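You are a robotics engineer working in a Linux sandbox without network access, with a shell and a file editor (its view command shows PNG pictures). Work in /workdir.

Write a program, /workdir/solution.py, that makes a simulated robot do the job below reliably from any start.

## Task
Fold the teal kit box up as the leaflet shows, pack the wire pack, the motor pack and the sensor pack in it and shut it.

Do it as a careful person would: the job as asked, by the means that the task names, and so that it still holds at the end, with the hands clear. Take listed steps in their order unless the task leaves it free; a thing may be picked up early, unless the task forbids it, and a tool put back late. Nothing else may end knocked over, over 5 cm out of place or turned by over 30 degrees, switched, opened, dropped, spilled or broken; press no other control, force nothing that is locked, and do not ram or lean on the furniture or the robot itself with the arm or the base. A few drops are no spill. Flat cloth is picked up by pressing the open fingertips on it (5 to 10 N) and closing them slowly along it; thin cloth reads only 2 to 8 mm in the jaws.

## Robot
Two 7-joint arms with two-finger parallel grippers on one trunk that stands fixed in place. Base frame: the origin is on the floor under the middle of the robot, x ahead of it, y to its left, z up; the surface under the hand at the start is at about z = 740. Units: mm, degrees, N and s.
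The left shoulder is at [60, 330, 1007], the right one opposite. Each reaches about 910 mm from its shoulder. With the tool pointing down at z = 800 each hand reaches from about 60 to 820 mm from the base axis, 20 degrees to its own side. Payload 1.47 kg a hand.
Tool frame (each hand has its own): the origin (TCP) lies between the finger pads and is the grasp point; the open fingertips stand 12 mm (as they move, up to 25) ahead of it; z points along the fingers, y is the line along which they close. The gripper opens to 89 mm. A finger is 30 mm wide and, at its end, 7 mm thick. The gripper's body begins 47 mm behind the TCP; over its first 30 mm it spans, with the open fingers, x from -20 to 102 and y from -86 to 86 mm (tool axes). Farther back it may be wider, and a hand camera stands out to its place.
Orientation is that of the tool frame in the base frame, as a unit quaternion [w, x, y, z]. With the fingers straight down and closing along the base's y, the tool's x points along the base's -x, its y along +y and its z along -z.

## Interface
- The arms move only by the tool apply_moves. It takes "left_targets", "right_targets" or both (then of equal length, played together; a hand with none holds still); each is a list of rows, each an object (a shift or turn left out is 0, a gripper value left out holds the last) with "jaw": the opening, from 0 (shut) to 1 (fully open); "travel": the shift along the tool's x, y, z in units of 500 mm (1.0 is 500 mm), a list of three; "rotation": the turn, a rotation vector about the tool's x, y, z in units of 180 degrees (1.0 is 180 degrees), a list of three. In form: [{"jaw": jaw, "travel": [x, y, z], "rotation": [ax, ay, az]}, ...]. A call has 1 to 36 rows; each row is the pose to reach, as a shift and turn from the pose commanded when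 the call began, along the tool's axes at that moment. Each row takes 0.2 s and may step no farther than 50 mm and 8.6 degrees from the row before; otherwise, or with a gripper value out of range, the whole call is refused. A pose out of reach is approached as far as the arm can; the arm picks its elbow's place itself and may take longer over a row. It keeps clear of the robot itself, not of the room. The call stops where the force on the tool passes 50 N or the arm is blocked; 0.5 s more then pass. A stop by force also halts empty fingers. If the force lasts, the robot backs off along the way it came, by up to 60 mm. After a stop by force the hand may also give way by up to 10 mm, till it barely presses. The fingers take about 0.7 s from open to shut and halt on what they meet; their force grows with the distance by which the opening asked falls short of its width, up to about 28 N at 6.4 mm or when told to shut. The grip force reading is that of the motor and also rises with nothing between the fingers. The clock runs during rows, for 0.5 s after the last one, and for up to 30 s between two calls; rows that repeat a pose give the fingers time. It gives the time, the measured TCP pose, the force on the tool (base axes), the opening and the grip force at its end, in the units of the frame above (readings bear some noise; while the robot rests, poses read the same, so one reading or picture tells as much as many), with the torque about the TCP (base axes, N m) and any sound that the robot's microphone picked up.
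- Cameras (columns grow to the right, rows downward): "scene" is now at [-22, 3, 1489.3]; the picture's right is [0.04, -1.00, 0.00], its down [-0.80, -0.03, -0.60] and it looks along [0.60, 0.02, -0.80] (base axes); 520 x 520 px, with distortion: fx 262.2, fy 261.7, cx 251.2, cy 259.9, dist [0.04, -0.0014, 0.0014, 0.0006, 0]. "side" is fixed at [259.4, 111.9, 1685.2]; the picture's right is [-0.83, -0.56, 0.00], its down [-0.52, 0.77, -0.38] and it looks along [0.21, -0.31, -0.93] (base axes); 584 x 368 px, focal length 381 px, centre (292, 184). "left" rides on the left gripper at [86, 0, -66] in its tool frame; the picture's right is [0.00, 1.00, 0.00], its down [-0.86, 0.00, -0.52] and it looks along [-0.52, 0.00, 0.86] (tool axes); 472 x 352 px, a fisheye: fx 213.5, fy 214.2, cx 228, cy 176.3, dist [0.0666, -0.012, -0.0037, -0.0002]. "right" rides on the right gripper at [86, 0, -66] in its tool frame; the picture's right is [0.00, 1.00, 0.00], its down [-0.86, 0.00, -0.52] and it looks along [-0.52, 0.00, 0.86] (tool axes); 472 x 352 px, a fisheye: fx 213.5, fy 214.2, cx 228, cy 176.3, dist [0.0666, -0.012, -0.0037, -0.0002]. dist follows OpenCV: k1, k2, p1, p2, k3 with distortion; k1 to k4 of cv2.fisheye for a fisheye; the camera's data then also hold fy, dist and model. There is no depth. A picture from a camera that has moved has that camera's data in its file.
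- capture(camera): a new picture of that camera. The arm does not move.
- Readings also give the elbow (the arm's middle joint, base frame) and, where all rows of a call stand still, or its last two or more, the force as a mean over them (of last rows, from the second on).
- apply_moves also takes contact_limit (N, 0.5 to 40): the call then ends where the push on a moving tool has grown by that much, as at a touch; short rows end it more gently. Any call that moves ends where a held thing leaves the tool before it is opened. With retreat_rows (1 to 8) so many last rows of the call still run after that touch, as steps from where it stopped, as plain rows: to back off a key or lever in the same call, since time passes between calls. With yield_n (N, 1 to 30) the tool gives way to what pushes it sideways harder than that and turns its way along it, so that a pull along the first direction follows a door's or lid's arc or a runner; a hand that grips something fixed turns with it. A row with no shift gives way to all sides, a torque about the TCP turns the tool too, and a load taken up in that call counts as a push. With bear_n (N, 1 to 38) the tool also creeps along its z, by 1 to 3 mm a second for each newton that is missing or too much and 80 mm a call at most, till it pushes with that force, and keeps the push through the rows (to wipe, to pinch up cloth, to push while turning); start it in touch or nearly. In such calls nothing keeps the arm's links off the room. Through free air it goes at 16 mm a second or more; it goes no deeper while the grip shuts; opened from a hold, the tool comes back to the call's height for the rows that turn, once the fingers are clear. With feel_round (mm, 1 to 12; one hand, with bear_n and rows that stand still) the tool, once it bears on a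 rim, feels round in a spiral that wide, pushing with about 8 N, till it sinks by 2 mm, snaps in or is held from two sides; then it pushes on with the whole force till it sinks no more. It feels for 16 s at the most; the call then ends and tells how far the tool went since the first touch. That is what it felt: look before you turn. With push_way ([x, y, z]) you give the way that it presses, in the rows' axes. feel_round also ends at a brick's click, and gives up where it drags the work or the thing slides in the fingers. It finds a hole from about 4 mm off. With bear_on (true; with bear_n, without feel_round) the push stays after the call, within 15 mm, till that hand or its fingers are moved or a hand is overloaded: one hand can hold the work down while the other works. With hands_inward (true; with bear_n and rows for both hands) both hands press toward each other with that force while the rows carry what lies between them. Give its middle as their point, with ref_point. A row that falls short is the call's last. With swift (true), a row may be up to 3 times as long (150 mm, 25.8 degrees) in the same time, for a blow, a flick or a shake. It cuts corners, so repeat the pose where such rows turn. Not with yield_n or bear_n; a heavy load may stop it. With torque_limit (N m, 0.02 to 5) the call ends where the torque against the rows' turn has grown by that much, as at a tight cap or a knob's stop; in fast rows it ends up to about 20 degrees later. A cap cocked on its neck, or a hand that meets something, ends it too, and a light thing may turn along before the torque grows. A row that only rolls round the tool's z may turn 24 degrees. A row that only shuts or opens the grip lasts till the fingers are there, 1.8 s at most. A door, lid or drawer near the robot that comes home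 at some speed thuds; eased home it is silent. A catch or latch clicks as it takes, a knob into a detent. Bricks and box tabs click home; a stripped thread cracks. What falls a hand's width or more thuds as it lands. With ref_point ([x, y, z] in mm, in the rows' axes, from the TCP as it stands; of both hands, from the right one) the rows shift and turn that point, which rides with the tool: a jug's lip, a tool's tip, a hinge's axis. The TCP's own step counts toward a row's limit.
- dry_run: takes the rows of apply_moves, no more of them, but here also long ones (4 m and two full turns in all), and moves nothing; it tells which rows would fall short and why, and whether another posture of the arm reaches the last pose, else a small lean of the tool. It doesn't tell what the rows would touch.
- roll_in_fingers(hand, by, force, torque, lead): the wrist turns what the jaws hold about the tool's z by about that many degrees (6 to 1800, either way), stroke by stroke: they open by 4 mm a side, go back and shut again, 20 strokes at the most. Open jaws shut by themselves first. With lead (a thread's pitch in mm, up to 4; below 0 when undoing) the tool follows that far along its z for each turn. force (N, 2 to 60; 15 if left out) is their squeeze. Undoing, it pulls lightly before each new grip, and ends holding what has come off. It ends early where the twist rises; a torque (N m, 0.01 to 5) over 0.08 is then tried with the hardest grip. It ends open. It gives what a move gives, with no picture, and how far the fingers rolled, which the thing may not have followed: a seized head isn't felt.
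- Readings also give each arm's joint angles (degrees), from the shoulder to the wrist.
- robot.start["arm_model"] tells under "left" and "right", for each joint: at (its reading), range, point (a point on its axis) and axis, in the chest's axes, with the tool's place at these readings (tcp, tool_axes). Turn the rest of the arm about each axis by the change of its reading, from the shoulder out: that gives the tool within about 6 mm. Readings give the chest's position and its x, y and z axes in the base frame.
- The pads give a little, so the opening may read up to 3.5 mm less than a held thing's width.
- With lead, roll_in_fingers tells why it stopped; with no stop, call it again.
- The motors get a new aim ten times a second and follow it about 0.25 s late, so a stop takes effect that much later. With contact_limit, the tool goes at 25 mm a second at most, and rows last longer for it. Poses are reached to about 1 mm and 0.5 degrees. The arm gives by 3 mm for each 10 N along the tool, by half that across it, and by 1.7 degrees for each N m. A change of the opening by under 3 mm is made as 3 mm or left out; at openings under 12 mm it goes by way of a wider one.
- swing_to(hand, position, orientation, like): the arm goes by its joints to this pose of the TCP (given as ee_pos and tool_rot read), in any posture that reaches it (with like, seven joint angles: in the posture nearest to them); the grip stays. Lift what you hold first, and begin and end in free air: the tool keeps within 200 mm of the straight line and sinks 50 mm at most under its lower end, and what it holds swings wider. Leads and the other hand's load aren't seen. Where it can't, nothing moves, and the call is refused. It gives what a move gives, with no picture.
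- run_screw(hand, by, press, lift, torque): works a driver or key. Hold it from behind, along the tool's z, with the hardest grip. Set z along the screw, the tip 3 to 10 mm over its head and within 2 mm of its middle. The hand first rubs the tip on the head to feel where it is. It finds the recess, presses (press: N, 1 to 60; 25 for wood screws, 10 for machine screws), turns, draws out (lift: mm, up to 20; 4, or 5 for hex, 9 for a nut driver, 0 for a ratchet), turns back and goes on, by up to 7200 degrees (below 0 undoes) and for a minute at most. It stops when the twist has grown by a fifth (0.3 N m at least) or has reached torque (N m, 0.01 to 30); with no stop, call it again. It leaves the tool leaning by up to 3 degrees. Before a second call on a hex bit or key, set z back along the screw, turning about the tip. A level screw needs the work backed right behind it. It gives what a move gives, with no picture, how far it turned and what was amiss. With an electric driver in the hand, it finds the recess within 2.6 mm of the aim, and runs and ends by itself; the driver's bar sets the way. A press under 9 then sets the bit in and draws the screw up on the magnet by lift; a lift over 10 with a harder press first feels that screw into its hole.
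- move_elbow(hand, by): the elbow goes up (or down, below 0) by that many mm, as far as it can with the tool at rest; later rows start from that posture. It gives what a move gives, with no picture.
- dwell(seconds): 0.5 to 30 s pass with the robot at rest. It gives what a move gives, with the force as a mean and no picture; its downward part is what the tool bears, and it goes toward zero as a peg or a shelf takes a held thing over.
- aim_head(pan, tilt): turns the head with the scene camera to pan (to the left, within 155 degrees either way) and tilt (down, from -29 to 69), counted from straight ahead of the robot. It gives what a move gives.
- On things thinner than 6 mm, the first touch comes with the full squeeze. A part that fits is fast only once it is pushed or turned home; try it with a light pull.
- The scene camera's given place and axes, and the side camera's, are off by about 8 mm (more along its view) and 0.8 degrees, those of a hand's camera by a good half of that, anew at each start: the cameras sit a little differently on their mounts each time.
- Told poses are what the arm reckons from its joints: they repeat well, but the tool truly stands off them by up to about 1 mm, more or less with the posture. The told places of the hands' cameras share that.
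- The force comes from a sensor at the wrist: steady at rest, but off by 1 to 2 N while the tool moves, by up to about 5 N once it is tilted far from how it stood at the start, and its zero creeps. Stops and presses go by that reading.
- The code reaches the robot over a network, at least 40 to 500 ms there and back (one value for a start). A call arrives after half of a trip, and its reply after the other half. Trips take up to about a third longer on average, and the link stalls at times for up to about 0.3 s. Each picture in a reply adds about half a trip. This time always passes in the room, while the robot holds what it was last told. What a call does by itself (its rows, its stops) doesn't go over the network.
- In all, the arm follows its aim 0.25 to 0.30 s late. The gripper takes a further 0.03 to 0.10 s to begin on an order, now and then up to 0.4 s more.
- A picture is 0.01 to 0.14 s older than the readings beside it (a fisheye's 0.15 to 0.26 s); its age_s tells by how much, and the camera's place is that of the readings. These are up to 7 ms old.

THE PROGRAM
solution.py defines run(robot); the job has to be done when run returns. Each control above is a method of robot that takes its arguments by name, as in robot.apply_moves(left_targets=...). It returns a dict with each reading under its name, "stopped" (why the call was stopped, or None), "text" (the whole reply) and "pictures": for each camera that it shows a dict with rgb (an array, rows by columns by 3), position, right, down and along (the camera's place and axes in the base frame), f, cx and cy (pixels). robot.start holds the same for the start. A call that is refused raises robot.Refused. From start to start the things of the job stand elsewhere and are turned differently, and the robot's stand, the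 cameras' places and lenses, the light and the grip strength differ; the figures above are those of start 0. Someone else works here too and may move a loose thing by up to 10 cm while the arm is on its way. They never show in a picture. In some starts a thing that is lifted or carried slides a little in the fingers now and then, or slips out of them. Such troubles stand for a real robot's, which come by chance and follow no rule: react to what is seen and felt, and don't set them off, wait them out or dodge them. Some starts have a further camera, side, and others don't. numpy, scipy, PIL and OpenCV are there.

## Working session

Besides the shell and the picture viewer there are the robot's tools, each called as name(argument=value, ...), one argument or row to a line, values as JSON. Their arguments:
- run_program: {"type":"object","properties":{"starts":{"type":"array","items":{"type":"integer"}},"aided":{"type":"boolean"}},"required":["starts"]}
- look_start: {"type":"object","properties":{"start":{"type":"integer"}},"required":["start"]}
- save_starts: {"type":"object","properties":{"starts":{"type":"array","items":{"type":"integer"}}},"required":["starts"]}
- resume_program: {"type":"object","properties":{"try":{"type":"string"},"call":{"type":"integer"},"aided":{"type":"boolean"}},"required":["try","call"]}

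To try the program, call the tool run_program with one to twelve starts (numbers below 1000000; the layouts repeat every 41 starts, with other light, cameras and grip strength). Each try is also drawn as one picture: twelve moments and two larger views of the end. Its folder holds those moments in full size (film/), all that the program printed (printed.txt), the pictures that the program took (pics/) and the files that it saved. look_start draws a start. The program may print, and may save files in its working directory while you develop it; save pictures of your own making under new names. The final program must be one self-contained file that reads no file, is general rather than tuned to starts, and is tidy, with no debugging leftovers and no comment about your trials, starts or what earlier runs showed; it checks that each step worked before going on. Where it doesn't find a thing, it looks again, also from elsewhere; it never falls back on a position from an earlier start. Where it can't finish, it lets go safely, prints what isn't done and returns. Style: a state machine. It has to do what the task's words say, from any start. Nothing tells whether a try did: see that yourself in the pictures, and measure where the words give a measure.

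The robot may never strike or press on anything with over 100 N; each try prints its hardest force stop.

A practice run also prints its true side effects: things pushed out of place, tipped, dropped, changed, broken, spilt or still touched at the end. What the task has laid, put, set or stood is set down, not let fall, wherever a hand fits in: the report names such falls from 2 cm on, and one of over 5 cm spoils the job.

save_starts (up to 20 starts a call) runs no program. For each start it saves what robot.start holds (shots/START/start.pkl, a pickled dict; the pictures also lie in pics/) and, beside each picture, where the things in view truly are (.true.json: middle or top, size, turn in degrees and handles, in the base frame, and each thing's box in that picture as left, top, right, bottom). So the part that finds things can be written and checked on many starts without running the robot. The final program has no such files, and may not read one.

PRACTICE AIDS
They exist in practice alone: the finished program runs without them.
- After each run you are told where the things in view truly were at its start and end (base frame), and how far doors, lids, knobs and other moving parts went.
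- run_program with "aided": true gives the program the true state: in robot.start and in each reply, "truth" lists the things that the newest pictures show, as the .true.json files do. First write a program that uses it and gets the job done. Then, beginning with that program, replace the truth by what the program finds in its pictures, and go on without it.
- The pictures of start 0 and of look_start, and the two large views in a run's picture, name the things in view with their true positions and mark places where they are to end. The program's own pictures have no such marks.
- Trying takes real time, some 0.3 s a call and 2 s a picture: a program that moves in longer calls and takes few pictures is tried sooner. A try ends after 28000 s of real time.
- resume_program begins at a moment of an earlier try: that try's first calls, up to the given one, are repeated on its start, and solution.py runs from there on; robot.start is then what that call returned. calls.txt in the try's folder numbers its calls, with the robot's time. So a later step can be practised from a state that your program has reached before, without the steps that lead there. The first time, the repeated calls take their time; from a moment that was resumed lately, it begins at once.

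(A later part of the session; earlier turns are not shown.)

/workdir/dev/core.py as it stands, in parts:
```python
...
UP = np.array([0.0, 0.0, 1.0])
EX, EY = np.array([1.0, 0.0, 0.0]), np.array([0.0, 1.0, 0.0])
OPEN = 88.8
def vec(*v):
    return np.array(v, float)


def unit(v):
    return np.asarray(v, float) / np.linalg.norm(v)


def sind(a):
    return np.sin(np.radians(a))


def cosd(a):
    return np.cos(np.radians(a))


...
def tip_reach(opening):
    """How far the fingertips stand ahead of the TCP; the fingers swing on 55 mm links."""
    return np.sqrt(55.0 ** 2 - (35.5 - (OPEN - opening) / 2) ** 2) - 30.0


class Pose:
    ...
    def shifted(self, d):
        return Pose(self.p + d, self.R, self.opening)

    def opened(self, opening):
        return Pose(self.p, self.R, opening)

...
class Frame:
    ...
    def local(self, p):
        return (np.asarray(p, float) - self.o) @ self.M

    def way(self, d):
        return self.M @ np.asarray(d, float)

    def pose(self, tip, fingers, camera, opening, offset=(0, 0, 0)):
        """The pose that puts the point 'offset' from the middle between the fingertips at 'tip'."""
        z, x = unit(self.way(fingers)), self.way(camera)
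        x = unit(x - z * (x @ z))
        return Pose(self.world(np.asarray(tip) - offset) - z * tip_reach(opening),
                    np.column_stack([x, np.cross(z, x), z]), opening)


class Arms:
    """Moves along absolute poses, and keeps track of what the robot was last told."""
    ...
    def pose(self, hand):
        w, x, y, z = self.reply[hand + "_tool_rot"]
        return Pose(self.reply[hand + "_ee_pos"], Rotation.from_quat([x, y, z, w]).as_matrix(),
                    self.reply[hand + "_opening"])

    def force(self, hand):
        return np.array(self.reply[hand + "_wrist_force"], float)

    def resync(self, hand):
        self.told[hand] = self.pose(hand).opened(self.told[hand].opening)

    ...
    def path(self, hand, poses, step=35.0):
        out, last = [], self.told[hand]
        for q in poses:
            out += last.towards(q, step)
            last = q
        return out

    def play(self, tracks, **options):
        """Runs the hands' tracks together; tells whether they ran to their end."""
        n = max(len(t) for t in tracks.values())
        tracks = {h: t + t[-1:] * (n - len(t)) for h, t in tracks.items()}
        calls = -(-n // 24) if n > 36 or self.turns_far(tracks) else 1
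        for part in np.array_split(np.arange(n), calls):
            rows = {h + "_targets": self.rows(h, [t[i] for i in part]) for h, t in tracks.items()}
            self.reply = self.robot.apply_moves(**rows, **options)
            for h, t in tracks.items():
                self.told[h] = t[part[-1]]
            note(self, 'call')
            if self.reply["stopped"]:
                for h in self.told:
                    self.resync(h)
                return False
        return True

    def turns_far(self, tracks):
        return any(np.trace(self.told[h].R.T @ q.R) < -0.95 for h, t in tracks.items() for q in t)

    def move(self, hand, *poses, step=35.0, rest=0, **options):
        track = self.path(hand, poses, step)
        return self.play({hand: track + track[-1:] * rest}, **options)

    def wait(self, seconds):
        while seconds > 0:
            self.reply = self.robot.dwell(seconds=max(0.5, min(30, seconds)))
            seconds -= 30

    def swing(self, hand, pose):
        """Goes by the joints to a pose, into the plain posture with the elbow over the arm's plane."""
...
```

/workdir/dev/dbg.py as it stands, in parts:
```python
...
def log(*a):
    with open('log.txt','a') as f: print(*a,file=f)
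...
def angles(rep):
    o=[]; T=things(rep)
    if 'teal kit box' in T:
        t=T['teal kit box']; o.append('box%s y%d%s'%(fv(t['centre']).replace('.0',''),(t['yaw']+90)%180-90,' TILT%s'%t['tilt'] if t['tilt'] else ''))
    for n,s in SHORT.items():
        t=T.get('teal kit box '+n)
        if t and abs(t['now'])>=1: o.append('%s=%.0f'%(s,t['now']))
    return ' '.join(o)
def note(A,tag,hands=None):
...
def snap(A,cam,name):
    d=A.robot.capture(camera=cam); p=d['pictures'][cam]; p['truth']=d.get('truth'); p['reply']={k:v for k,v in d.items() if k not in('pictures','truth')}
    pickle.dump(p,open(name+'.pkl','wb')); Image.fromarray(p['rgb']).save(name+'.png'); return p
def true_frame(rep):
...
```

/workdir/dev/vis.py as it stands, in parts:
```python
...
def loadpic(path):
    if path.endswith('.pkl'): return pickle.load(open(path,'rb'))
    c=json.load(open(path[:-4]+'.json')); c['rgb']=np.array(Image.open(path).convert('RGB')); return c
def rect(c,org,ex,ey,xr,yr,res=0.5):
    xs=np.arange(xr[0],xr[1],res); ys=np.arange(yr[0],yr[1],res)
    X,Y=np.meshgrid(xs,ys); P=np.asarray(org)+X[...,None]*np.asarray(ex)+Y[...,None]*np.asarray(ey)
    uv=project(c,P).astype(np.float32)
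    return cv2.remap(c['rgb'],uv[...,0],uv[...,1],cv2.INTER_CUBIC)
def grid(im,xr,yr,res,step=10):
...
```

View /workdir/v/t.png

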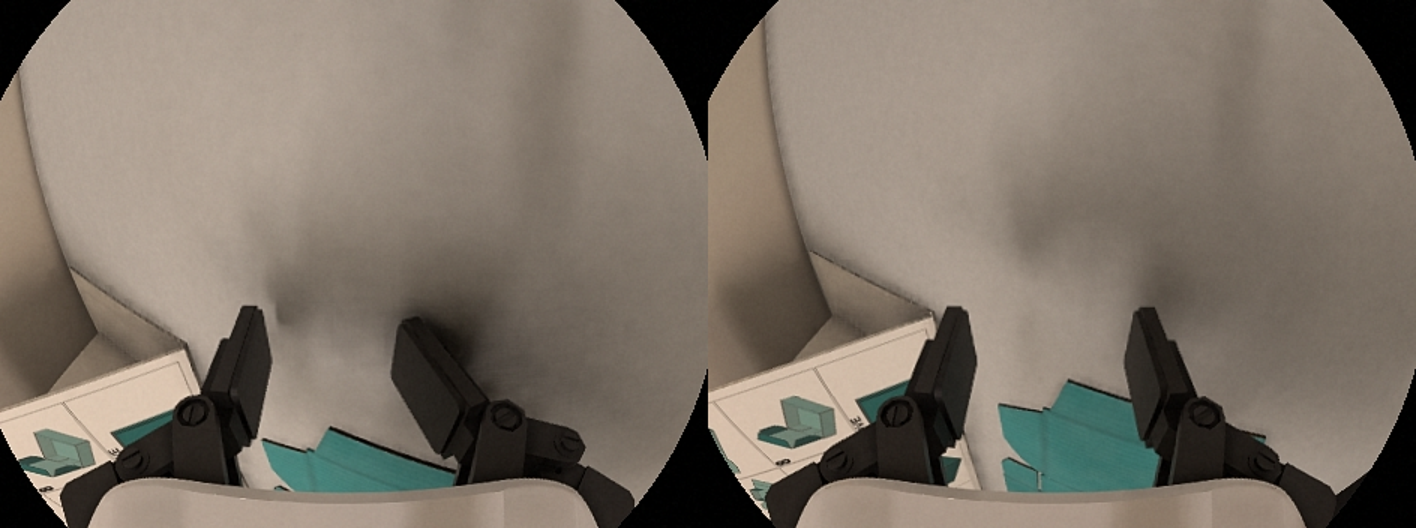

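```bash
cd /workdir/dev && python - <<'EOF'
s=open('core.py').read()
old=s[s.index('    def play(self'):s.index('    def turns_far')]
new='''    def play(self, tracks, **options):
        """Runs the hands' tracks together; tells whether they ran to their end."""
        n = max(len(t) for t in tracks.values())
        tracks = {h: t + t[-1:] * (n - len(t)) for h, t in tracks.items()}
        calls = -(-n // 24) if n > 36 or self.turns_far(tracks) else 1
        for part in np.array_split(np.arange(n), calls):
            rows = {h + "_targets": self.rows(h, [t[i] for i in part]) for h, t in tracks.items()}
            self.reply = self.robot.apply_moves(**rows, **options)
            for h, t in tracks.items():
                self.told[h] = t[part[-1]]
            note(self, 'call')
            if self.reply["stopped"]:
                for h in tracks if "held thing" in self.reply["stopped"] else self.told:
                    self.resync(h)
                return False
        return True

'''
open('core.py','w').write(s.replace(old,new))
EOF
cat > prim2.py <<'EOF'

DOWN=-UP
def leaning(toward, angle):
    return DOWN*cosd(angle)-np.asarray(toward)*sind(angle)

class Crease:
    def __init__(self,B,at,out,camera,length):
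        self.B,self.at,self.out,self.camera,self.length=B,vec(*at),out,camera,length
    def pad(self,r,z,opening,tilt):
        across=self.out*cosd(tilt)-UP*sind(tilt)
        return self.B.pose(self.at+self.out*r+UP*z,leaning(self.out,tilt),self.camera,opening,across*opening/2)
    def pinch(self,a,foot):
        r,z=(self.length-1)*cosd(a),(self.length-1)*sind(a)+1.5
        return self.pad(r,z,np.hypot(z-3,r-foot)-7,-np.degrees(np.arctan2(z-3,r-foot)))
    def push(self,a,end,tilt=12):
        L=self.length
        if a<=60: return self.pad((L-2.5)*cosd(a)+1.5*sind(a),max(1,(L-1)*sind(a)-2.5),45,12)
        if a<=90:
            t=(a-60)/30
            return self.pad(L*cosd(a)+1.5*sind(a),L*(0.8-0.14*t),45-23*t,12)
        t=(a-90)/(end-90); rho=L*(0.66+0.08*t)
        return self.pad(rho*cosd(a)+1.5*sind(a),1.5+rho*sind(a)-1.5*cosd(a),22,12+(tilt-12)*t)

def go(A,hand,*poses,**kw):
    if not A.move(hand,*poses,**kw) and 'held thing' in A.reply['stopped']: A.move(hand,poses[-1],**kw)

def hold(A,hand,q,force=35,high=90):
    A.move(hand,q.shifted(UP*high),q.shifted(UP*8),step=40)
    A.move(hand,q.shifted(UP*2),step=4); f0=A.force(hand)
    t=q.shifted(-UP*9)
    for i in range(4):
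        A.move(hand,t,step=3,rest=1)
        f=A.force(hand)-f0
        if f[2]>force-5 and np.hypot(f[0],f[1])<4.5: break
        t=t.shifted(vec(f[0]/2.2,f[1]/2.2,-min(7,(force-f[2])/2.4)))
    note(A,'hold',[hand])

def release(A,hand,high=120):
    q=A.pose(hand).opened(A.told[hand].opening)
    go(A,hand,q.shifted(UP*3),step=6)
    go(A,hand,q.shifted(UP*high))

def crack(A,hand,C,force=20,top=21,high=90):
    L=C.length; B=C.B
    P=lambda r,z,t=3.5: C.pad(r,z,86,t)
    A.move(hand,P(L+5,high),P(L+5,10),step=40)
    A.move(hand,P(L+5,4)); f0=A.force(hand)
    q=P(L-1.5,0,1.0); bias=-UP*7
    A.move(hand,P(L+5,0),P(L-1.5,0),q.shifted(bias),step=3,rest=1)
    for i in range(3):
        f=A.force(hand)-f0
        if f[2]>force-4: break
        bias=bias+vec(f[0]/3,f[1]/3,-min(7,(force-f[2])/2.2))
        A.move(hand,q.shifted(bias),step=3,rest=1)
    note(A,'press',[hand])
    foot=L-94
    tr=[C.pinch(0,foot+5)]+[C.pinch(0,foot+10)]*3+[C.pinch(a,foot+10+9*a/top) for a in np.linspace(0,top,6)[1:]]
    A.play({hand:[t.shifted(bias) for t in tr]}); note(A,'cracked g%.0f'%A.reply[hand+'_gripper_force'],[hand])
    w=tr[-1].opening
    go(A,hand,tr[-1].opened(w+10).shifted(B.way(C.out)*5+UP*3),step=8)
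    go(A,hand,C.pad(L+6,14,60,8)); note(A,'set',[hand])

def fold(A,hand,C,end,wait=0,tilt=12):
    L=C.length
    A.move(hand,C.pad(L+5,3,45,12),C.pad(L+4,1,45,12),C.push(3,end),step=4); note(A,'edge',[hand])
    A.move(hand,*[C.push(a,end) for a in (7,12,18,25,33,42,51,60)],step=12); note(A,'up',[hand])
    A.move(hand,*[C.push(a,end,tilt) for a in [70,80,90]+list(np.linspace(90,end,7)[1:])],step=12); note(A,'over',[hand])
    if wait: A.wait(wait); note(A,'held',[hand])
    go(A,hand,*[C.push(a,end,tilt) for a in np.linspace(end,65,6)[1:]],step=15)
    go(A,hand,C.push(65,end).shifted(UP*60)); note(A,'rel',[hand])

def ear(A,hand,sx,sy,end=155):
    B=true_frame(A.reply)
    hinge=vec(88*sx,68*sy,0)
    def at(a,z=8,gap=0):
        t=vec(-sx*sind(a),sy*cosd(a),0); n=vec(sx*cosd(a),sy*sind(a),0)
        corner=vec(7*np.tanh(4*n[0]),15*np.tanh(4*n[1]),0)
        return B.pose(hinge+t*40+n*(1.5+gap)+corner+UP*z,DOWN,EY*sy,0)
    A.move(hand,at(0,90,24),at(0,8,24),step=40); note(A,'ear start',[hand])
    for rng in ((0,20,40),(55,70,85,100),(115,130,145,end)):
        A.move(hand,*[at(a) for a in rng],step=15); note(A,'ear',[hand])
    A.move(hand,at(130),at(110),at(110,90),step=20); note(A,'ear done',[hand])
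EOF
cat > e10.py <<'EOF'

def run(robot):
    A=Arms(robot); B=true_frame(A.reply)
    A.swing('left',B.pose((0,200,250),DOWN,EX,OPEN))
    A.swing('right',B.pose((-60,-100,250),DOWN,-EY,OPEN))
    hold(A,'left',B.pose((0,92,3),DOWN,EX,OPEN))
    for s,w in ((-1,15),(1,40)):
        C=Crease(true_frame(A.reply),(86.5*s,-25,0),EX*s,-EY,50.5)
        crack(A,'right',C); fold(A,'right',C,137,w)
    for sx in (1,-1): ear(A,'right',sx,-1)
    B=true_frame(A.reply)
    release(A,'left')
    A.move('left',B.pose((0,180,160),DOWN,EY,0))
    A.move('right',B.pose((0,-100,120),DOWN,EX,OPEN))
    hold(A,'right',B.pose((0,-100,3),DOWN,EX,OPEN))
    for sx in (1,-1): ear(A,'left',sx,1)
    A.move('left',B.pose((0,150,160),DOWN,EX,OPEN))
    snap(A,'left','a'); snap(A,'scene','b')
EOF
cat core.py dbg.py prim2.py e10.py > ../solution.py
```

```text
(no output)
```

run_program(
  starts=[22],
  aided=true,
)

```text
start 22: the program ran to its end; ended at 174 s after 66 calls; force stops 0; side effects: starter box is still touched; starter box lid is still touched; picture: runs/017_start22/film.png
truly, at the start (base frame, mm): teal kit box middle [400.0, -81.0, 741.0], turned -177.0 degrees; wire pack middle [312.0, 132.0, 749.0], turned -173.0 degrees; teal kit box inside top [400.0, -83.0, 743.0], turned -177.0 degrees; motor pack middle [325.0, 207.0, 751.0], turned -143.0 degrees; sensor pack middle [463.0, 208.0, 749.0], turned 122.0 degrees; teal kit box back wall middle [405.0, -179.0, 741.0], turned to -0.0 degrees (shut 90.0, open 0.0); teal kit box left back ear middle [517.0, -173.0, 741.0], turned to 0.0 degrees (shut 90.0, open 0.0); teal kit box left side middle [512.0, -76.0, 741.0], turned to -0.0 degrees (shut 90.0, open 0.0); box leaflet middle [683.0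, -178.0, 873.0], turned -90.0 degrees; teal kit box lid middle [409.0, -271.0, 741.0], turned to -0.0 degrees (shut 90.0, open 0.0); teal kit box front wall middle [395.0, 16.0, 741.0], turned to -0.0 degrees (shut 90.0, open 0.0); teal kit box left lid wing middle [511.0, -269.0, 741.0], turned to 0.0 degrees (shut 90.0, open 0.0); teal kit box right back ear middle [293.0, -184.0, 741.0], turned to 0.0 degrees (shut 90.0, open 0.0); teal kit box right side middle [288.0, -87.0, 741.0], turned to -0.0 degrees (shut 90.0, open 0.0); teal kit box left front ear middle [507.0, 21.0, 741.0], turned to -0.0 degrees (shut 90.0, open 0.0); teal kit box wall top middle [394.0, 45.0, 741.0], turned to -0.0 degrees (shut 90.0, open 0.0)
truly, at the end (base frame, mm): teal kit box middle [456.0, -63.0, 741.0], turned -175.0 degrees; wire pack middle [312.0, 132.0, 749.0], turned -173.0 degrees; teal kit box inside top [456.0, -65.0, 743.0], turned -175.0 degrees; motor pack middle [325.0, 207.0, 751.0], turned -143.0 degrees; sensor pack middle [463.0, 208.0, 749.0], turned 122.0 degrees; teal kit box back wall middle [465.0, -160.0, 741.0], turned to -0.0 degrees (shut 90.0, open 0.0); teal kit box right back ear middle [375.0, -167.0, 767.0], turned to 0.2 degrees (shut 90.0, open 0.0); teal kit box lid middle [473.0, -251.0, 741.0], turned to 0.0 degrees (shut 90.0, open 0.0); teal kit box left back ear middle [577.0, -149.0, 742.0], turned to 1.2 degrees (shut 90.0, open 0.0); teal kit box right side middle [366.0, -71.0, 767.0], turned to 80.1 degrees (shut 90.0, open 0.0); teal kit box right lid wing middle [373.0, -264.0, 742.0], turned to 0.3 degrees (shut 90.0, open 0.0); teal kit box left lid wing middle [575.0, -245.0, 742.0], turned to 0.2 degrees (shut 90.0, open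 0.0); teal kit box left side middle [568.0, -53.0, 742.0], turned to 0.9 degrees (shut 90.0, open 0.0); teal kit box lid flap middle [481.0, -338.0, 742.0], turned to 0.6 degrees (shut 90.0, open 0.0); teal kit box right front ear middle [356.0, 26.0, 767.0], turned to -1.3 degrees (shut 90.0, open 0.0); teal kit box inner wall middle [442.0, 91.0, 742.0], turned to 1.2 degrees (shut 90.0, open 0.0)
truly, parts that move: teal kit box back wall turns from 90 (shut) to 0 (open) degrees: -0 at the start, -1.4 to 0.1 on the way, -0 at the end; teal kit box left back ear turns from 90 (shut) to 0 (open) degrees: 0 at the start, 0 to 1.2 on the way, 1.2 at the end; teal kit box left side turns from 90 (shut) to 0 (open) degrees: -0 at the start, -0 to 1.3 on the way, 0.9 at the end; teal kit box lid turns from 90 (shut) to 0 (open) degrees: -0 at the start, -0.3 to 2.1 on the way, 0 at the end; teal kit box front wall turns from 90 (shut) to 0 (open) degrees: -0 at the start, -4.7 to 0.4 on the way, 0 at the end; teal kit box left lid wing turns from 90 (shut) to 0 (open) degrees: 0 at the start, -0.5 to 0.2 on the way, 0.2 at the end; teal kit box right back ear turns from 90 (shut) to 0 (open) degrees: 0 at the start, -2.4 to 16.6 on the way, 0.2 at the end; teal kit box right side turns from 90 (shut) to 0 (open) degrees: -0 at the start, -0 to 136.4 on the way, 80.1 at the end
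```

```bash
/workdir/L
```

```text
/workdir/runs/017_start22
19s hold | L(1.2 90.3 2.4) F(0.2 1.8 30.6) o90 | box(401 -82 741) y3
24s press | R(-93.0 -24.3 1.1) F(-6.7 -4.1 17.1) o89 | box(401 -82 741) y3
27s cracked g11 | R(-100.5 -24.2 10.5) F(-5.9 -3.2 13.7) o69 | box(401 -82 741) y3 RS=20
30s set | R(-113.1 -24.0 18.7) F(0.5 -0.3 -0.2) o60 | box(401 -82 741) y3 RS=3
32s edge | R(-114.0 -24.3 5.6) F(-5.3 -2.2 8.0) o46 | box(401 -82 741) y3 RS=3
34s up | R(-93.1 -25.2 45.0) F(-5.8 -0.8 2.4) o46 | box(402 -82 741) y3 RS=55
36s over | R(-51.1 -25.1 30.0) F(-3.2 0.1 1.4) o23 | box(402 -82 741) y3 RS=133
52s held | R(-50.7 -25.2 29.9) F(-2.8 0.1 0.7) o23 | box(402 -82 741) y3 RS=134
55s rel | R(-88.7 -24.6 103.1) F(0.3 -0.2 -0.2) o41 | box(402 -83 741) y3 RS=79
63s press | R(93.5 -24.9 0.8) F(-3.5 -2.8 16.9) o90 | box(402 -83 741) y3 RS=79
   ! stopped in row 9 (right hand): the held thing left the tool; the commanded pose is now the measured one
66s cracked g1 | R(96.9 -23.9 8.8) F(-0.1 -0.1 3.3) o66 | box(402 -83 741) y3 RS=79
68s set | R(112.8 -24.5 17.0) F(0.1 -0.2 0.1) o60 | box(402 -83 741) y3 RS=79
70s edge | R(113.9 -25.5 5.7) F(2.9 -0.9 1.7) o46 | box(401 -82 742) y3 RS=79
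72s up | R(90.0 -24.7 44.2) F(0.3 -0.0 -0.3) o45 | box(400 -82 742) y2 LS=1 RS=79
75s over | R(49.3 -25.2 29.0) F(-0.0 -0.1 -0.2) o22 | box(400 -82 742) y2 LS=1 RS=79
116s held | R(49.4 -25.2 28.8) F(0.5 -0.1 0.0) o22 | box(400 -82 742) y2 LS=1 RS=79
119s rel | R(88.8 -25.5 102.4) F(0.2 0.2 -0.2) o41 | box(400 -82 742) y2 LS=1 RS=79
120s ear start | R(120.5 -108.1 6.7) F(0.2 -0.0 -0.4) o0 | box(400 -82 742) y2 LS=1 RS=79
122s ear | R(69.9 -114.4 6.6) F(0.3 0.2 -0.3) o0 | box(400 -82 742) y2 LS=1 RS=79
124s ear | R(43.5 -77.7 6.6) F(0.5 0.2 -0.1) o0 | box(400 -82 742) y2 LS=1 RS=79
125s ear | R(62.2 -46.6 7.3) F(0.4 -0.0 -0.2) o0 | box(400 -82 742) y2 LS=1 RS=79
127s ear done | R(43.7 -70.6 88.8) F(0.3 -0.1 -0.4) o0 | box(400 -82 742) y2 LS=1 RS=79
129s ear start | R(-120.4 -108.0 6.9) F(0.4 -0.0 -0.2) o0 | box(400 -82 742) y2 LS=1 RS=79
131s ear | R(-70.3 -115.3 7.3) F(-0.6 -1.7 1.1) o0 | box(410 -80 742) y6 LS=1 RS=97 RBE=17
132s ear | R(-45.2 -77.9 6.6) F(-2.3 -2.2 0.9) o0 | box(435 -59 742) y12 RS=98 RBE=14
134s ear | R(-62.1 -46.3 7.3) F(-0.1 0.6 0.5) o0 | box(436 -58 741) y12 RS=86 RBE=6
136s ear done | R(-44.1 -70.7 89.3) F(0.4 -0.1 -0.5) o0 | box(436 -58 742) y12 RS=79 RBE=6
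153s hold | R(0.8 -99.7 2.4) F(-3.2 -0.8 31.4) o89 | box(437 -58 741) y12 RS=79 RBE=6
155s ear start | L(126.3 100.5 27.6) F(-0.1 -0.3 0.0) o0 | box(437 -58 741) y12 RS=79 RBE=6
157s ear | L(77.2 107.2 27.4) F(0.6 -0.2 0.3) o0 | box(437 -58 741) y12 RS=79 RBE=6
158s ear | L(50.4 70.4 27.8) F(-0.1 -0.1 -0.1) o0 | box(437 -58 741) y12 RS=79 RBE=6
160s ear | L(68.8 38.8 27.9) F(-0.3 -0.0 -0.4) o0 | box(437 -58 741) y12 RS=79 RBE=6
162s ear done | L(49.2 64.6 109.1) F(-0.1 -0.2 -0.3) o0 | box(437 -58 741) y12 RS=79 RBE=6
164s ear start | L(-114.3 99.0 25.4) F(-0.2 -0.2 0.0) o0 | box(437 -58 741) y12 RS=79 RBE=6
166s ear | L(-68.6 108.4 25.5) F(-8.8 4.2 3.7) o0 | box(444 -57 744) y10 TILT1 IW=1 WT=3 FW=-5 BW=-1 LID=2 RS=115 RFE=13 RBE=6
167s ear | L(-39.3 72.2 27.4) F(-5.2 4.6 4.2) o0 | box(456 -63 741) y5 IW=1 RS=136 RFE=-3 LBE=1 RBE=-2
168s ear | L(-56.5 38.6 27.1) F(-1.1 1.0 0.2) o0 | box(456 -63 741) y5 IW=1 RS=122 RFE=-1 LBE=1
170s ear done | L(-38.1 63.5 108.9) F(0.1 -0.4 -0.1) o0 | box(456 -63 741) y5 RS=80 RFE=-1 LBE=1
```

```bash
cd /workdir/dev && python - <<'EOF'
s=open('core.py').read()
old=s[s.index('            if self.reply["stopped"]:'):s.index('    def turns_far')]
new='''            if self.reply["stopped"]:
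                self.stop = self.reply["stopped"]
                idle = {h: q for h, q in self.told.items() if h not in tracks}
                for h in self.told:
                    self.resync(h)
                for h, q in idle.items():
                    if "held thing" in self.stop and np.linalg.norm(q.p - self.told[h].p) > 3:
                        self.move(h, q, step=4)
                return False
        return True

'''
s=s.replace(old,new)
s=s.replace('''    def resync(self, hand):''','''    def pressing(self, hand):
        """The way to aim so that the hand bears straight down; a loaded arm gives way outwards."""
        inward = vec(60, 330 if hand == "left" else -330, 0) - self.told[hand].p * [1, 1, 0]
        return 0.32 * unit(inward) - UP

    def resync(self, hand):''')
open('core.py','w').write(s)
s=open('prim2.py').read()
s=s.replace("'held thing' in A.reply['stopped']","'held thing' in A.stop")
s=s.replace("t=q.shifted(-UP*9)","t=q.shifted(A.pressing(hand)*force/2.4)")
a=s.index('def crack('); b=s.index('def fold(')
s=s[:a]+'''def crack(A,hand,C,force=20,top=21,high=90):
    L=C.length; B=C.B
    def nt(tag):
        q=A.pose(hand); tip=q.p+q.R[:,2]*tip_reach(min(q.opening,OPEN))
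        y=q.R[:,1]*np.sign(q.R[:,1]@B.way(C.out)); c=B.local(tip+y*q.opening/2)-C.at; j=B.local(tip-y*q.opening/2)-C.at; f=(A.force(hand)-f0)@B.M
        log('  %s O(%.1f %.1f) J(%.1f %.1f) N%.1f Fz%.1f o%.1f/%.1f g%.1f'%(tag,c@C.out,c[2],j@C.out,j[2],f@C.out,f[2],q.opening,A.told[hand].opening,A.reply[hand+'_gripper_force']),angles(A.reply))
    P=lambda r,z,t=3.5: C.pad(r,z,86,t)
    A.move(hand,P(L+5,high),P(L+5,10),step=40)
    A.move(hand,P(L+5,4)); f0=A.force(hand)
    q=P(L-2,0,1.0); bias=A.pressing(hand)*force/2.4
    A.move(hand,P(L+5,0),P(L-2,0),step=3); nt('edge')
    A.move(hand,q.shifted(bias),step=3,rest=1); nt('press')
    foot=L-95
    tr=[C.pinch(0,foot+5)]+[C.pinch(0,foot+10)]*2
    A.play({hand:[t.shifted(bias) for t in tr]}); nt('squeeze')
    tr=[C.pinch(a,foot+10+9*a/top) for a in np.linspace(0,top,7)[1:]]
    for k in (0,2,4):
        if not A.play({hand:[t.shifted(bias) for t in tr[k:k+2]]}): break
        nt('up')
    w=tr[-1].opening
    go(A,hand,tr[-1].opened(w+10).shifted(B.way(C.out)*5+UP*3),step=8)
    go(A,hand,C.pad(L+6,14,60,8)); note(A,'set',[hand])

'''+s[b:]
s=s.replace("r,z=(self.length-1)*cosd(a),(self.length-1)*sind(a)+1.5","r,z=(self.length-2)*cosd(a),self.length*sind(a)+0.5")
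a=s.index('def ear(')
s=s[:a]+'''def ear(A,hand,sx,sy,end=152,wait=3):
    B=true_frame(A.reply)
    hinge=vec(91*sx,68*sy,0)
    flip=1 if sx<0 else -1
    def at(a,z=36,opening=7):
        t=vec(-sx*sind(a),sy*cosd(a),0)
        return B.pose(hinge+t*42+UP*z,DOWN,t*flip,opening)
    A.move(hand,at(0,100,40),step=40)
    A.move(hand,at(0,36,40).shifted(B.way(EX*sx*4)),at(0),step=20,rest=2); note(A,'ear start',[hand])
    for rng in ((20,40),(55,70,85,100),(115,130,145,end)):
        A.move(hand,*[at(a) for a in rng],step=15); note(A,'ear',[hand])
    A.wait(wait)
    go(A,hand,at(130),at(110),at(85),at(78,36,20),at(78,100,20),step=20); note(A,'ear done',[hand])
'''
open('prim2.py','w').write(s)
EOF
cat > e10.py <<'EOF'

def run(robot):
    A=Arms(robot); B=true_frame(A.reply)
    A.swing('left',B.pose((0,200,250),DOWN,EX,OPEN))
    A.swing('right',B.pose((-60,-100,250),DOWN,-EY,OPEN))
    hold(A,'left',B.pose((0,92,3),DOWN,EX,OPEN))
    for s,w in ((1,30),(-1,8)):
        C=Crease(true_frame(A.reply),(86.5*s,-25,0),EX*s,-EY,50.5)
        crack(A,'right',C); fold(A,'right',C,137,w)
    ear(A,'right',-1,-1)
    ear(A,'right',1,-1)
    B=true_frame(A.reply)
    release(A,'left')
    A.move('left',B.pose((0,180,160),DOWN,EY,0))
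    A.move('right',B.pose((0,-100,120),DOWN,EX,OPEN))
    hold(A,'right',B.pose((0,-100,3),DOWN,EX,OPEN))
    for sx in (-1,1): ear(A,'left',sx,1)
    A.move('left',B.pose((0,150,160),DOWN,EX,OPEN))
    snap(A,'left','a'); snap(A,'scene','b')
EOF
cat core.py dbg.py prim2.py e10.py > ../solution.py
```

```text
(no output)
```

run_program(
  starts=[22],
  aided=true,
)

```text
start 22: the program ran to its end; ended at 205 s after 80 calls; force stops 0; side effects: starter box is still touched; starter box lid is still touched; picture: runs/018_start22/film.png
truly, at the start (base frame, mm): teal kit box middle [400.0, -81.0, 741.0], turned -177.0 degrees; wire pack middle [312.0, 132.0, 749.0], turned -173.0 degrees; teal kit box inside top [400.0, -83.0, 743.0], turned -177.0 degrees; motor pack middle [325.0, 207.0, 751.0], turned -143.0 degrees; sensor pack middle [463.0, 208.0, 749.0], turned 122.0 degrees; teal kit box back wall middle [405.0, -179.0, 741.0], turned to -0.0 degrees (shut 90.0, open 0.0); teal kit box left back ear middle [517.0, -173.0, 741.0], turned to 0.0 degrees (shut 90.0, open 0.0); teal kit box left side middle [512.0, -76.0, 741.0], turned to -0.0 degrees (shut 90.0, open 0.0); box leaflet middle [683.0, -178.0, 873.0], turned -90.0 degrees; teal kit box lid middle [409.0, -271.0, 741.0], turned to -0.0 degrees (shut 90.0, open 0.0); teal kit box front wall middle [395.0, 16.0, 741.0], turned to -0.0 degrees (shut 90.0, open 0.0); teal kit box left lid wing middle [511.0, -269.0, 741.0], turned to 0.0 degrees (shut 90.0, open 0.0); teal kit box right back ear middle [293.0, -184.0, 741.0], turned to 0.0 degrees (shut 90.0, open 0.0); teal kit box right side middle [288.0, -87.0, 741.0], turned to -0.0 degrees (shut 90.0, open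 0.0); teal kit box left front ear middle [507.0, 21.0, 741.0], turned to -0.0 degrees (shut 90.0, open 0.0); teal kit box wall top middle [394.0, 45.0, 741.0], turned to -0.0 degrees (shut 90.0, open 0.0)
truly, at the end (base frame, mm): teal kit box middle [401.0, -82.0, 741.0], turned -177.0 degrees; wire pack middle [312.0, 132.0, 749.0], turned -173.0 degrees; teal kit box inside top [401.0, -83.0, 743.0], turned -177.0 degrees; motor pack middle [325.0, 207.0, 751.0], turned -143.0 degrees; sensor pack middle [463.0, 208.0, 749.0], turned 122.0 degrees; teal kit box back wall middle [406.0, -179.0, 741.0], turned to 0.0 degrees (shut 90.0, open 0.0); teal kit box lid middle [411.0, -271.0, 741.0], turned to 0.0 degrees (shut 90.0, open 0.0); teal kit box right back ear middle [294.0, -184.0, 743.0], turned to 0.0 degrees (shut 90.0, open 0.0); teal kit box left back ear middle [518.0, -172.0, 743.0], turned to 0.0 degrees (shut 90.0, open 0.0); teal kit box right lid wing middle [310.0, -279.0, 742.0], turned to 0.2 degrees (shut 90.0, open 0.0); teal kit box left lid wing middle [512.0, -269.0, 742.0], turned to 0.2 degrees (shut 90.0, open 0.0); teal kit box right side middle [289.0, -87.0, 743.0], turned to 3.6 degrees (shut 90.0, open 0.0); teal kit box left side middle [513.0, -76.0, 743.0], turned to 2.5 degrees (shut 90.0, open 0.0); teal kit box inner wall middle [393.0, 73.0, 742.0], turned to 0.6 degrees (shut 90.0, open 0.0); teal kit box wall top middle [394.0, 44.0, 742.0], turned to -0.6 degrees (shut 90.0, open 0.0); teal kit box lid flap middle [415.0, -358.0, 741.0], turned to 0.0 degrees (shut 90.0, open 0.0)
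truly, parts that move: teal kit box back wall turns from 90 (shut) to 0 (open) degrees: -0 at the start, -0 to 0.1 on the way, 0 at the end; teal kit box left back ear turns from 90 (shut) to 0 (open) degrees: 0 at the start, 0 to 0 on the way, 0 at the end; teal kit box left side turns from 90 (shut) to 0 (open) degrees: -0 at the start, -0 to 13.2 on the way, 2.5 at the end; teal kit box lid turns from 90 (shut) to 0 (open) degrees: -0 at the start, -0 to -0 on the way, 0 at the end; teal kit box front wall turns from 90 (shut) to 0 (open) degrees: -0 at the start, -0 to 0.1 on the way, 0.1 at the end; teal kit box left lid wing turns from 90 (shut) to 0 (open) degrees: 0 at the start, 0 to 0.2 on the way, 0.2 at the end; teal kit box right back ear turns from 90 (shut) to 0 (open) degrees: 0 at the start, 0 to 0.1 on the way, 0 at the end; teal kit box right side turns from 90 (shut) to 0 (open) degrees: -0 at the start, -0 to 18.6 on the way, 3.6 at the end
```

```bash
/workdir/L
```

```text
/workdir/runs/018_start22
18s hold | L(0.2 90.9 2.6) F(-1.5 1.5 31.5) o89 | box(400 -81 741) y3
  edge O(50.8 1.3) J(-35.7 6.2) N2.9 Fz-0.7 o86.6/86.0 g0.8 box(400 -81 741) y3
  press O(50.9 0.1) J(-38.3 1.6) N0.2 Fz12.7 o89.2/86.0 g8.5 box(400 -82 741) y3
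  squeeze O(50.5 0.6) J(-28.3 2.9) N1.3 Fz10.5 o78.8/76.0 g7.8 box(400 -82 741) y3
  up O(50.2 5.5) J(-26.0 2.7) N0.5 Fz9.9 o76.2/72.7 g9.1 box(400 -82 741) y3 LS=6
  up O(49.2 12.1) J(-22.5 3.3) N2.3 Fz9.5 o72.2/69.2 g9.9 box(400 -82 741) y3 LS=13
   ! stopped in row 2 (right hand): the held thing left the tool; the commanded pose is now the measured one
36s set | R(112.0 -24.3 16.3) F(0.2 -0.1 -0.2) o60 | box(400 -82 741) y3 LS=2
37s edge | R(114.4 -25.1 5.6) F(3.7 -0.4 1.4) o46 | box(400 -82 741) y3 LS=2
40s up | R(89.2 -25.2 43.7) F(0.2 -0.2 -0.4) o45 | box(400 -82 741) y3 LS=2
43s over | R(49.1 -24.7 28.2) F(0.2 -0.1 0.3) o23 | box(400 -82 741) y3 LS=2
73s held | R(49.1 -24.8 28.3) F(0.2 -0.1 0.1) o23 | box(400 -82 741) y3 LS=2
76s rel | R(88.2 -25.3 102.5) F(0.4 -0.4 -0.3) o41 | box(400 -82 741) y3 LS=2
  edge O(53.0 0.6) J(-35.7 4.8) N5.4 Fz8.9 o88.8/86.0 g6.2 box(400 -82 741) y3 LS=2
  press O(51.2 0.3) J(-38.3 2.1) N6.1 Fz27.6 o89.5/86.0 g9.2 box(400 -82 741) y3 LS=2
  squeeze O(51.1 0.3) J(-30.7 3.0) N1.7 Fz23.4 o81.8/76.0 g14.9 box(400 -82 741) y3 LS=2
  up O(50.8 3.4) J(-28.4 2.6) N1.9 Fz15.1 o79.2/72.7 g14.9 box(400 -82 741) y3 LS=2 RS=4
  up O(49.7 9.8) J(-25.0 2.8) N4.2 Fz17.9 o75.1/69.2 g15.1 box(400 -82 741) y3 LS=2 RS=11
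  up O(48.1 16.4) J(-21.3 3.2) N5.8 Fz18.7 o70.7/65.5 g16.0 box(400 -82 741) y3 LS=2 RS=19
90s set | R(-113.2 -24.8 15.8) F(0.2 -0.2 -0.3) o60 | box(400 -82 741) y3 LS=2 RS=3
92s edge | R(-117.5 -24.0 2.8) F(-14.2 -3.7 21.9) o49 | box(400 -82 741) y3 LS=2 RS=2
94s up | R(-90.0 -25.5 43.3) F(0.1 -0.2 0.0) o46 | box(401 -82 741) y3 LS=2 RS=4
97s over | R(-50.1 -25.2 28.1) F(0.2 0.1 0.1) o22 | box(401 -82 741) y3 LS=2 RS=4
105s held | R(-50.0 -25.2 27.9) F(0.4 0.1 -0.1) o22 | box(401 -82 741) y3 LS=2 RS=4
108s rel | R(-90.3 -25.1 101.2) F(0.2 0.2 0.0) o41 | box(401 -82 741) y3 LS=2 RS=4
112s ear start | R(-91.5 -110.1 34.0) F(0.1 -0.1 -0.1) o6 | box(401 -82 741) y3 LS=2 RS=4
114s ear | R(-64.6 -100.9 34.2) F(0.3 -0.1 0.6) o6 | box(401 -82 741) y3 LS=2 RS=4
117s ear | R(-50.4 -60.8 33.8) F(0.6 0.1 -0.2) o6 | box(401 -82 741) y3 LS=2 RS=4
119s ear | R(-71.1 -34.0 34.0) F(0.7 -8.7 0.9) o6 | box(401 -82 741) y3 LS=2 RS=4
127s ear done | R(-50.7 -76.6 98.0) F(0.3 -0.1 -0.4) o20 | box(401 -82 741) y3 LS=2 RS=4
133s ear start | R(91.0 -109.7 34.7) F(0.3 0.1 -0.1) o8 | box(401 -82 741) y3 LS=2 RS=4
135s ear | R(63.9 -100.2 34.3) F(0.6 0.1 -0.2) o8 | box(401 -82 741) y3 LS=2 RS=4
138s ear | R(49.7 -60.9 34.0) F(0.3 -0.0 -0.2) o8 | box(401 -82 741) y3 LS=2 RS=4
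140s ear | R(70.4 -30.8 34.3) F(0.0 0.0 -0.1) o8 | box(401 -82 741) y3 LS=2 RS=4
148s ear done | R(49.3 -76.6 98.5) F(0.4 0.2 -0.4) o20 | box(401 -82 741) y3 LS=2 RS=4
   ! stopped in row 2 (left hand): the held thing left the tool; the commanded pose is now the measured one
162s hold | R(-1.2 -99.8 2.3) F(-2.6 -0.9 31.3) o89 | box(401 -82 741) y3 LS=2 RS=4
167s ear start | L(-90.5 110.5 36.7) F(0.1 -0.2 -0.4) o6 | box(401 -82 741) y3 RS=4
169s ear | L(-63.7 100.6 35.8) F(-0.3 0.0 0.1) o6 | box(401 -82 741) y3 RS=4
172s ear | L(-49.3 61.1 35.9) F(-0.1 0.0 -0.3) o6 | box(401 -82 741) y3 RS=4
174s ear | L(-69.2 31.4 36.5) F(-0.1 5.0 1.9) o6 | box(401 -82 741) y3 LS=2 RS=4
182s ear done | L(-48.9 77.0 100.3) F(0.1 -0.2 -0.3) o20 | box(401 -82 741) y3 LS=2 RS=4
188s ear start | L(91.3 110.2 35.5) F(-0.2 -0.3 0.0) o6 | box(401 -82 741) y3 LS=2
190s ear | L(64.0 99.9 35.9) F(-0.0 -0.5 -0.5) o6 | box(401 -82 741) y3 LS=2
193s ear | L(49.8 60.6 35.6) F(-0.1 -0.3 -0.1) o6 | box(401 -82 741) y3 LS=2
196s ear | L(71.2 30.5 36.3) F(-0.1 -0.3 -0.2) o6 | box(401 -82 741) y3 LS=2 RS=4
204s ear done | L(49.9 76.7 100.1) F(0.2 -0.6 -0.2) o20 | box(401 -82 741) y3 LS=2 RS=4
```

```bash
cd /workdir; ls runs/004* runs/005* runs/006* v | head -120; cat dev/e1.py | head -40
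```

```text
runs/004_start0:
calls.txt
film
film.png
leaf0.pkl
leaf0.png
leaf1.pkl
leaf1.png
leaf2.pkl
leaf2.png
leaf3.pkl
leaf3.png
leaf4.pkl
leaf4.png
pics
printed.txt
solution.py
top0.pkl
top0.png
top1.pkl
top1.png
top2.pkl
top2.png
top3.pkl
top3.png

runs/005_start0:
calls.txt
film
film.png
g_front_100.pkl
g_front_100.png
g_front_25.pkl
g_front_25.png
g_front_50.pkl
g_front_50.png
g_front_shut.pkl
g_front_shut.png
g_side_open.pkl
g_side_open.png
g_side_shut.pkl
g_side_shut.png
pics
printed.txt
sc.pkl
sc.png
solution.py

runs/006_start0:
a.pkl
a.png
b.pkl
b.png
calls.txt
film
film.png
pics
printed.txt
solution.py

v:
a.png
b.png
t.png
t1.png
t2.png
t3.png
def run(robot):
    A=Arms(robot)
    # leaflet close-ups
    r=A.go('left',[400,300,1000],DOWN)
    print(r['text']); print(list(r.keys()), list(r['pictures'].keys()))
    R=rot([0,1,0],-25)@DOWN
    A.go('right',[560,-246,1000],R)
    A.snap('right','leaf0')
    for i,(y,x,z) in enumerate([(-150,625,930),(-330,625,930),(-330,585,860),(-150,585,860)]):
        r=A.go('right',[x,y,z],R)
        print(r['right_ee_pos'],r['right_wrist_force'])
        A.snap('right','leaf%d'%(i+1))
    A.go('right',[430,-200,950],DOWN)
    R=rot([0,1,0],31)@DOWN
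    for i,(x,y,z) in enumerate([(440,-220,950),(440,-80,850),(440,-200,850),(440,-380,850)]):
        r=A.go('right',[x,y,z],R)
        print(r['right_ee_pos'],r['right_wrist_force'])
        A.snap('right','top%d'%(i))
```

```bash
cd /workdir; cat > dev/g1.py <<'EOF'
import sys; sys.path.insert(0,'dev')
from vis import *
from scipy.spatial.transform import Rotation
ims=[]
for n in ('g_front_shut','g_front_25','g_front_100','g_side_shut'):
    c=loadpic('runs/005_start0/%s.pkl'%n); r=c['reply']
    best=max(('left','right'),key=lambda h:np.linalg.norm(np.array(r[h+'_ee_pos'])-c['position']))
    w,x,y,z=r[best+'_tool_rot']; R=Rotation.from_quat([x,y,z,w]).as_matrix(); p=np.array(r[best+'_ee_pos'])
    ax=R[:,1] if 'front' in n else R[:,0]
    xr=(-100,100) if 'front' in n else (-80,120); yr=(-200,40)
    ims.append(grid(rect(c,p,ax,R[:,2],xr,yr,0.5),xr,yr,0.5)); print(n,r[best+'_opening'],np.round((np.array(c['position'])-p)@R))
Image.fromarray(np.hstack(ims)).save('v/t.png')
EOF
python dev/g1.py
```

```text
Traceback (most recent call last):
  File "/workdir/dev/g1.py", line 6, in <module>
    c=loadpic('runs/005_start0/%s.pkl'%n); r=c['reply']
                                             ~^^^^^^^^^
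KeyError: 'reply'
```

View /workdir/v/t.png

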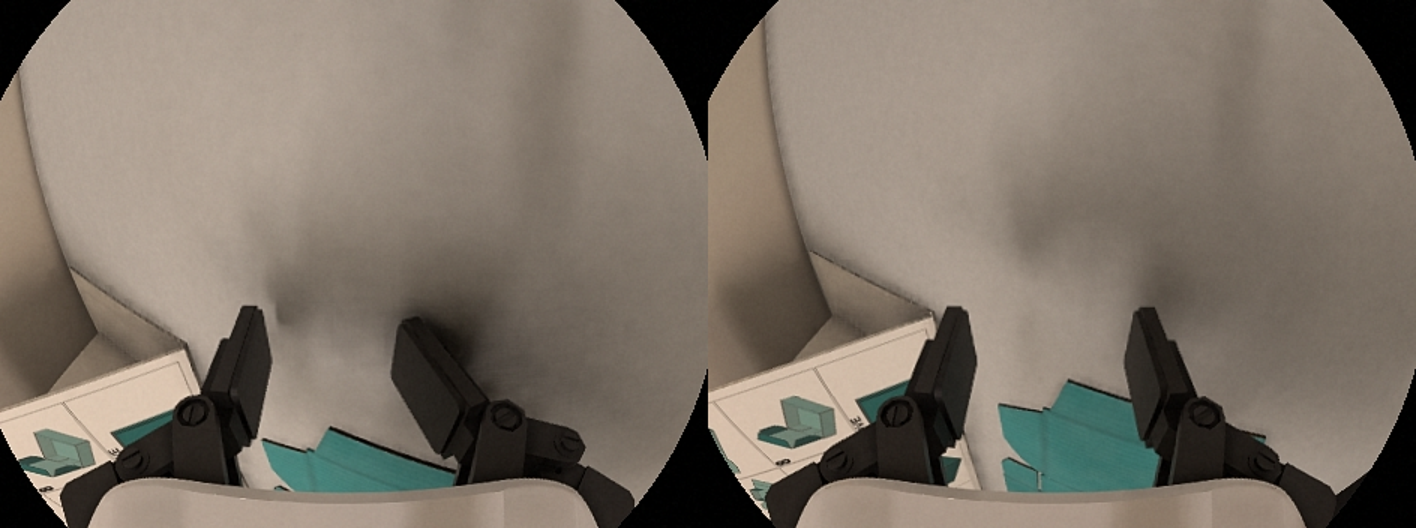

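```bash
cd /workdir; sed -n '/^def run/,$p' runs/005_start0/solution.py | head -40; python -c "
import pickle
c=pickle.load(open('runs/005_start0/g_front_shut.pkl','rb')); print({k:(v if k not in('rgb','truth') else '') for k,v in c.items()})"
```

```text
def run(robot):
    A=Arms(robot)
    print(json.dumps(robot.start['truth'])[:300])
    # right camera looks horizontally (+y) at the left gripper
    Rl=frame([0,0,-1],[0,1,0])
    A.go('left',[400,150,1000],DOWN)
    A.go('left',[400,150,950],frame([0,0,-1],[-1,0,0]))
    z=np.array([0,np.cos(np.radians(31)),np.sin(np.radians(31))])
    Rr=frame([0,np.cos(np.radians(20)),-np.sin(np.radians(20))],[0,0,1])
    A.go('right',[400,-200,1000],DOWN)
    print(robot.dry_run(right_targets=A.rows('right',[(np.array([400,-50,980.]),Rr,None)]))['text'])
    r=A.go('right',[400,-20,1010],Rr); print(r['text'])
    A.snap('right','g_side_open')
    A.go('left',jaw=0); A.snap('right','g_side_shut')
    r=A.go('left',R=frame([0,0,-1],[0,1,0])); print(r['text'])
    A.snap('right','g_front_shut')
    for j in(0.25,0.5,1):
        r=A.go('left',jaw=j); print(r['left_opening']); A.snap('right','g_front_%d'%(j*100))
    print(json.dumps(r['truth'])[:300])
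    A.snap('scene','sc')
{'position': array([ 400. ,  -53. , 1112.4]), 'right': array([1.    , 0.0016, 0.0018]), 'down': array([ 0.0023, -0.779 , -0.627 ]), 'along': array([ 3.00e-04,  6.27e-01, -7.79e-01]), 'f': 213.5, 'cx': 228.0, 'cy': 176.3, 'fy': 214.2, 'dist': array([ 0.0666, -0.012 , -0.0037, -0.0002]), 'model': 'fisheye', 'age_s': 0.183, 'rgb': ''}
```

```bash
cd /workdir; cat > dev/g1.py <<'EOF'
import sys; sys.path.insert(0,'dev')
from vis import *
ims=[]; p=np.array([400,150,950.])
for n in ('g_front_shut','g_front_25','g_front_100','g_side_shut'):
    c=loadpic('runs/005_start0/%s.pkl'%n)
    xr=(-100,100) if 'front' in n else (-80,120); yr=(-140,40)
    im=rect(c,p,[1,0,0] if 'front' in n else [-1,0,0],[0,0,-1],xr,yr,0.5); im=(255*(im/255.)**0.6).astype(np.uint8)
    ims.append(grid(im,xr,yr,0.5))
Image.fromarray(np.hstack(ims)).save('v/t.png')
EOF
python dev/g1.py
```

```text
(no output)
```

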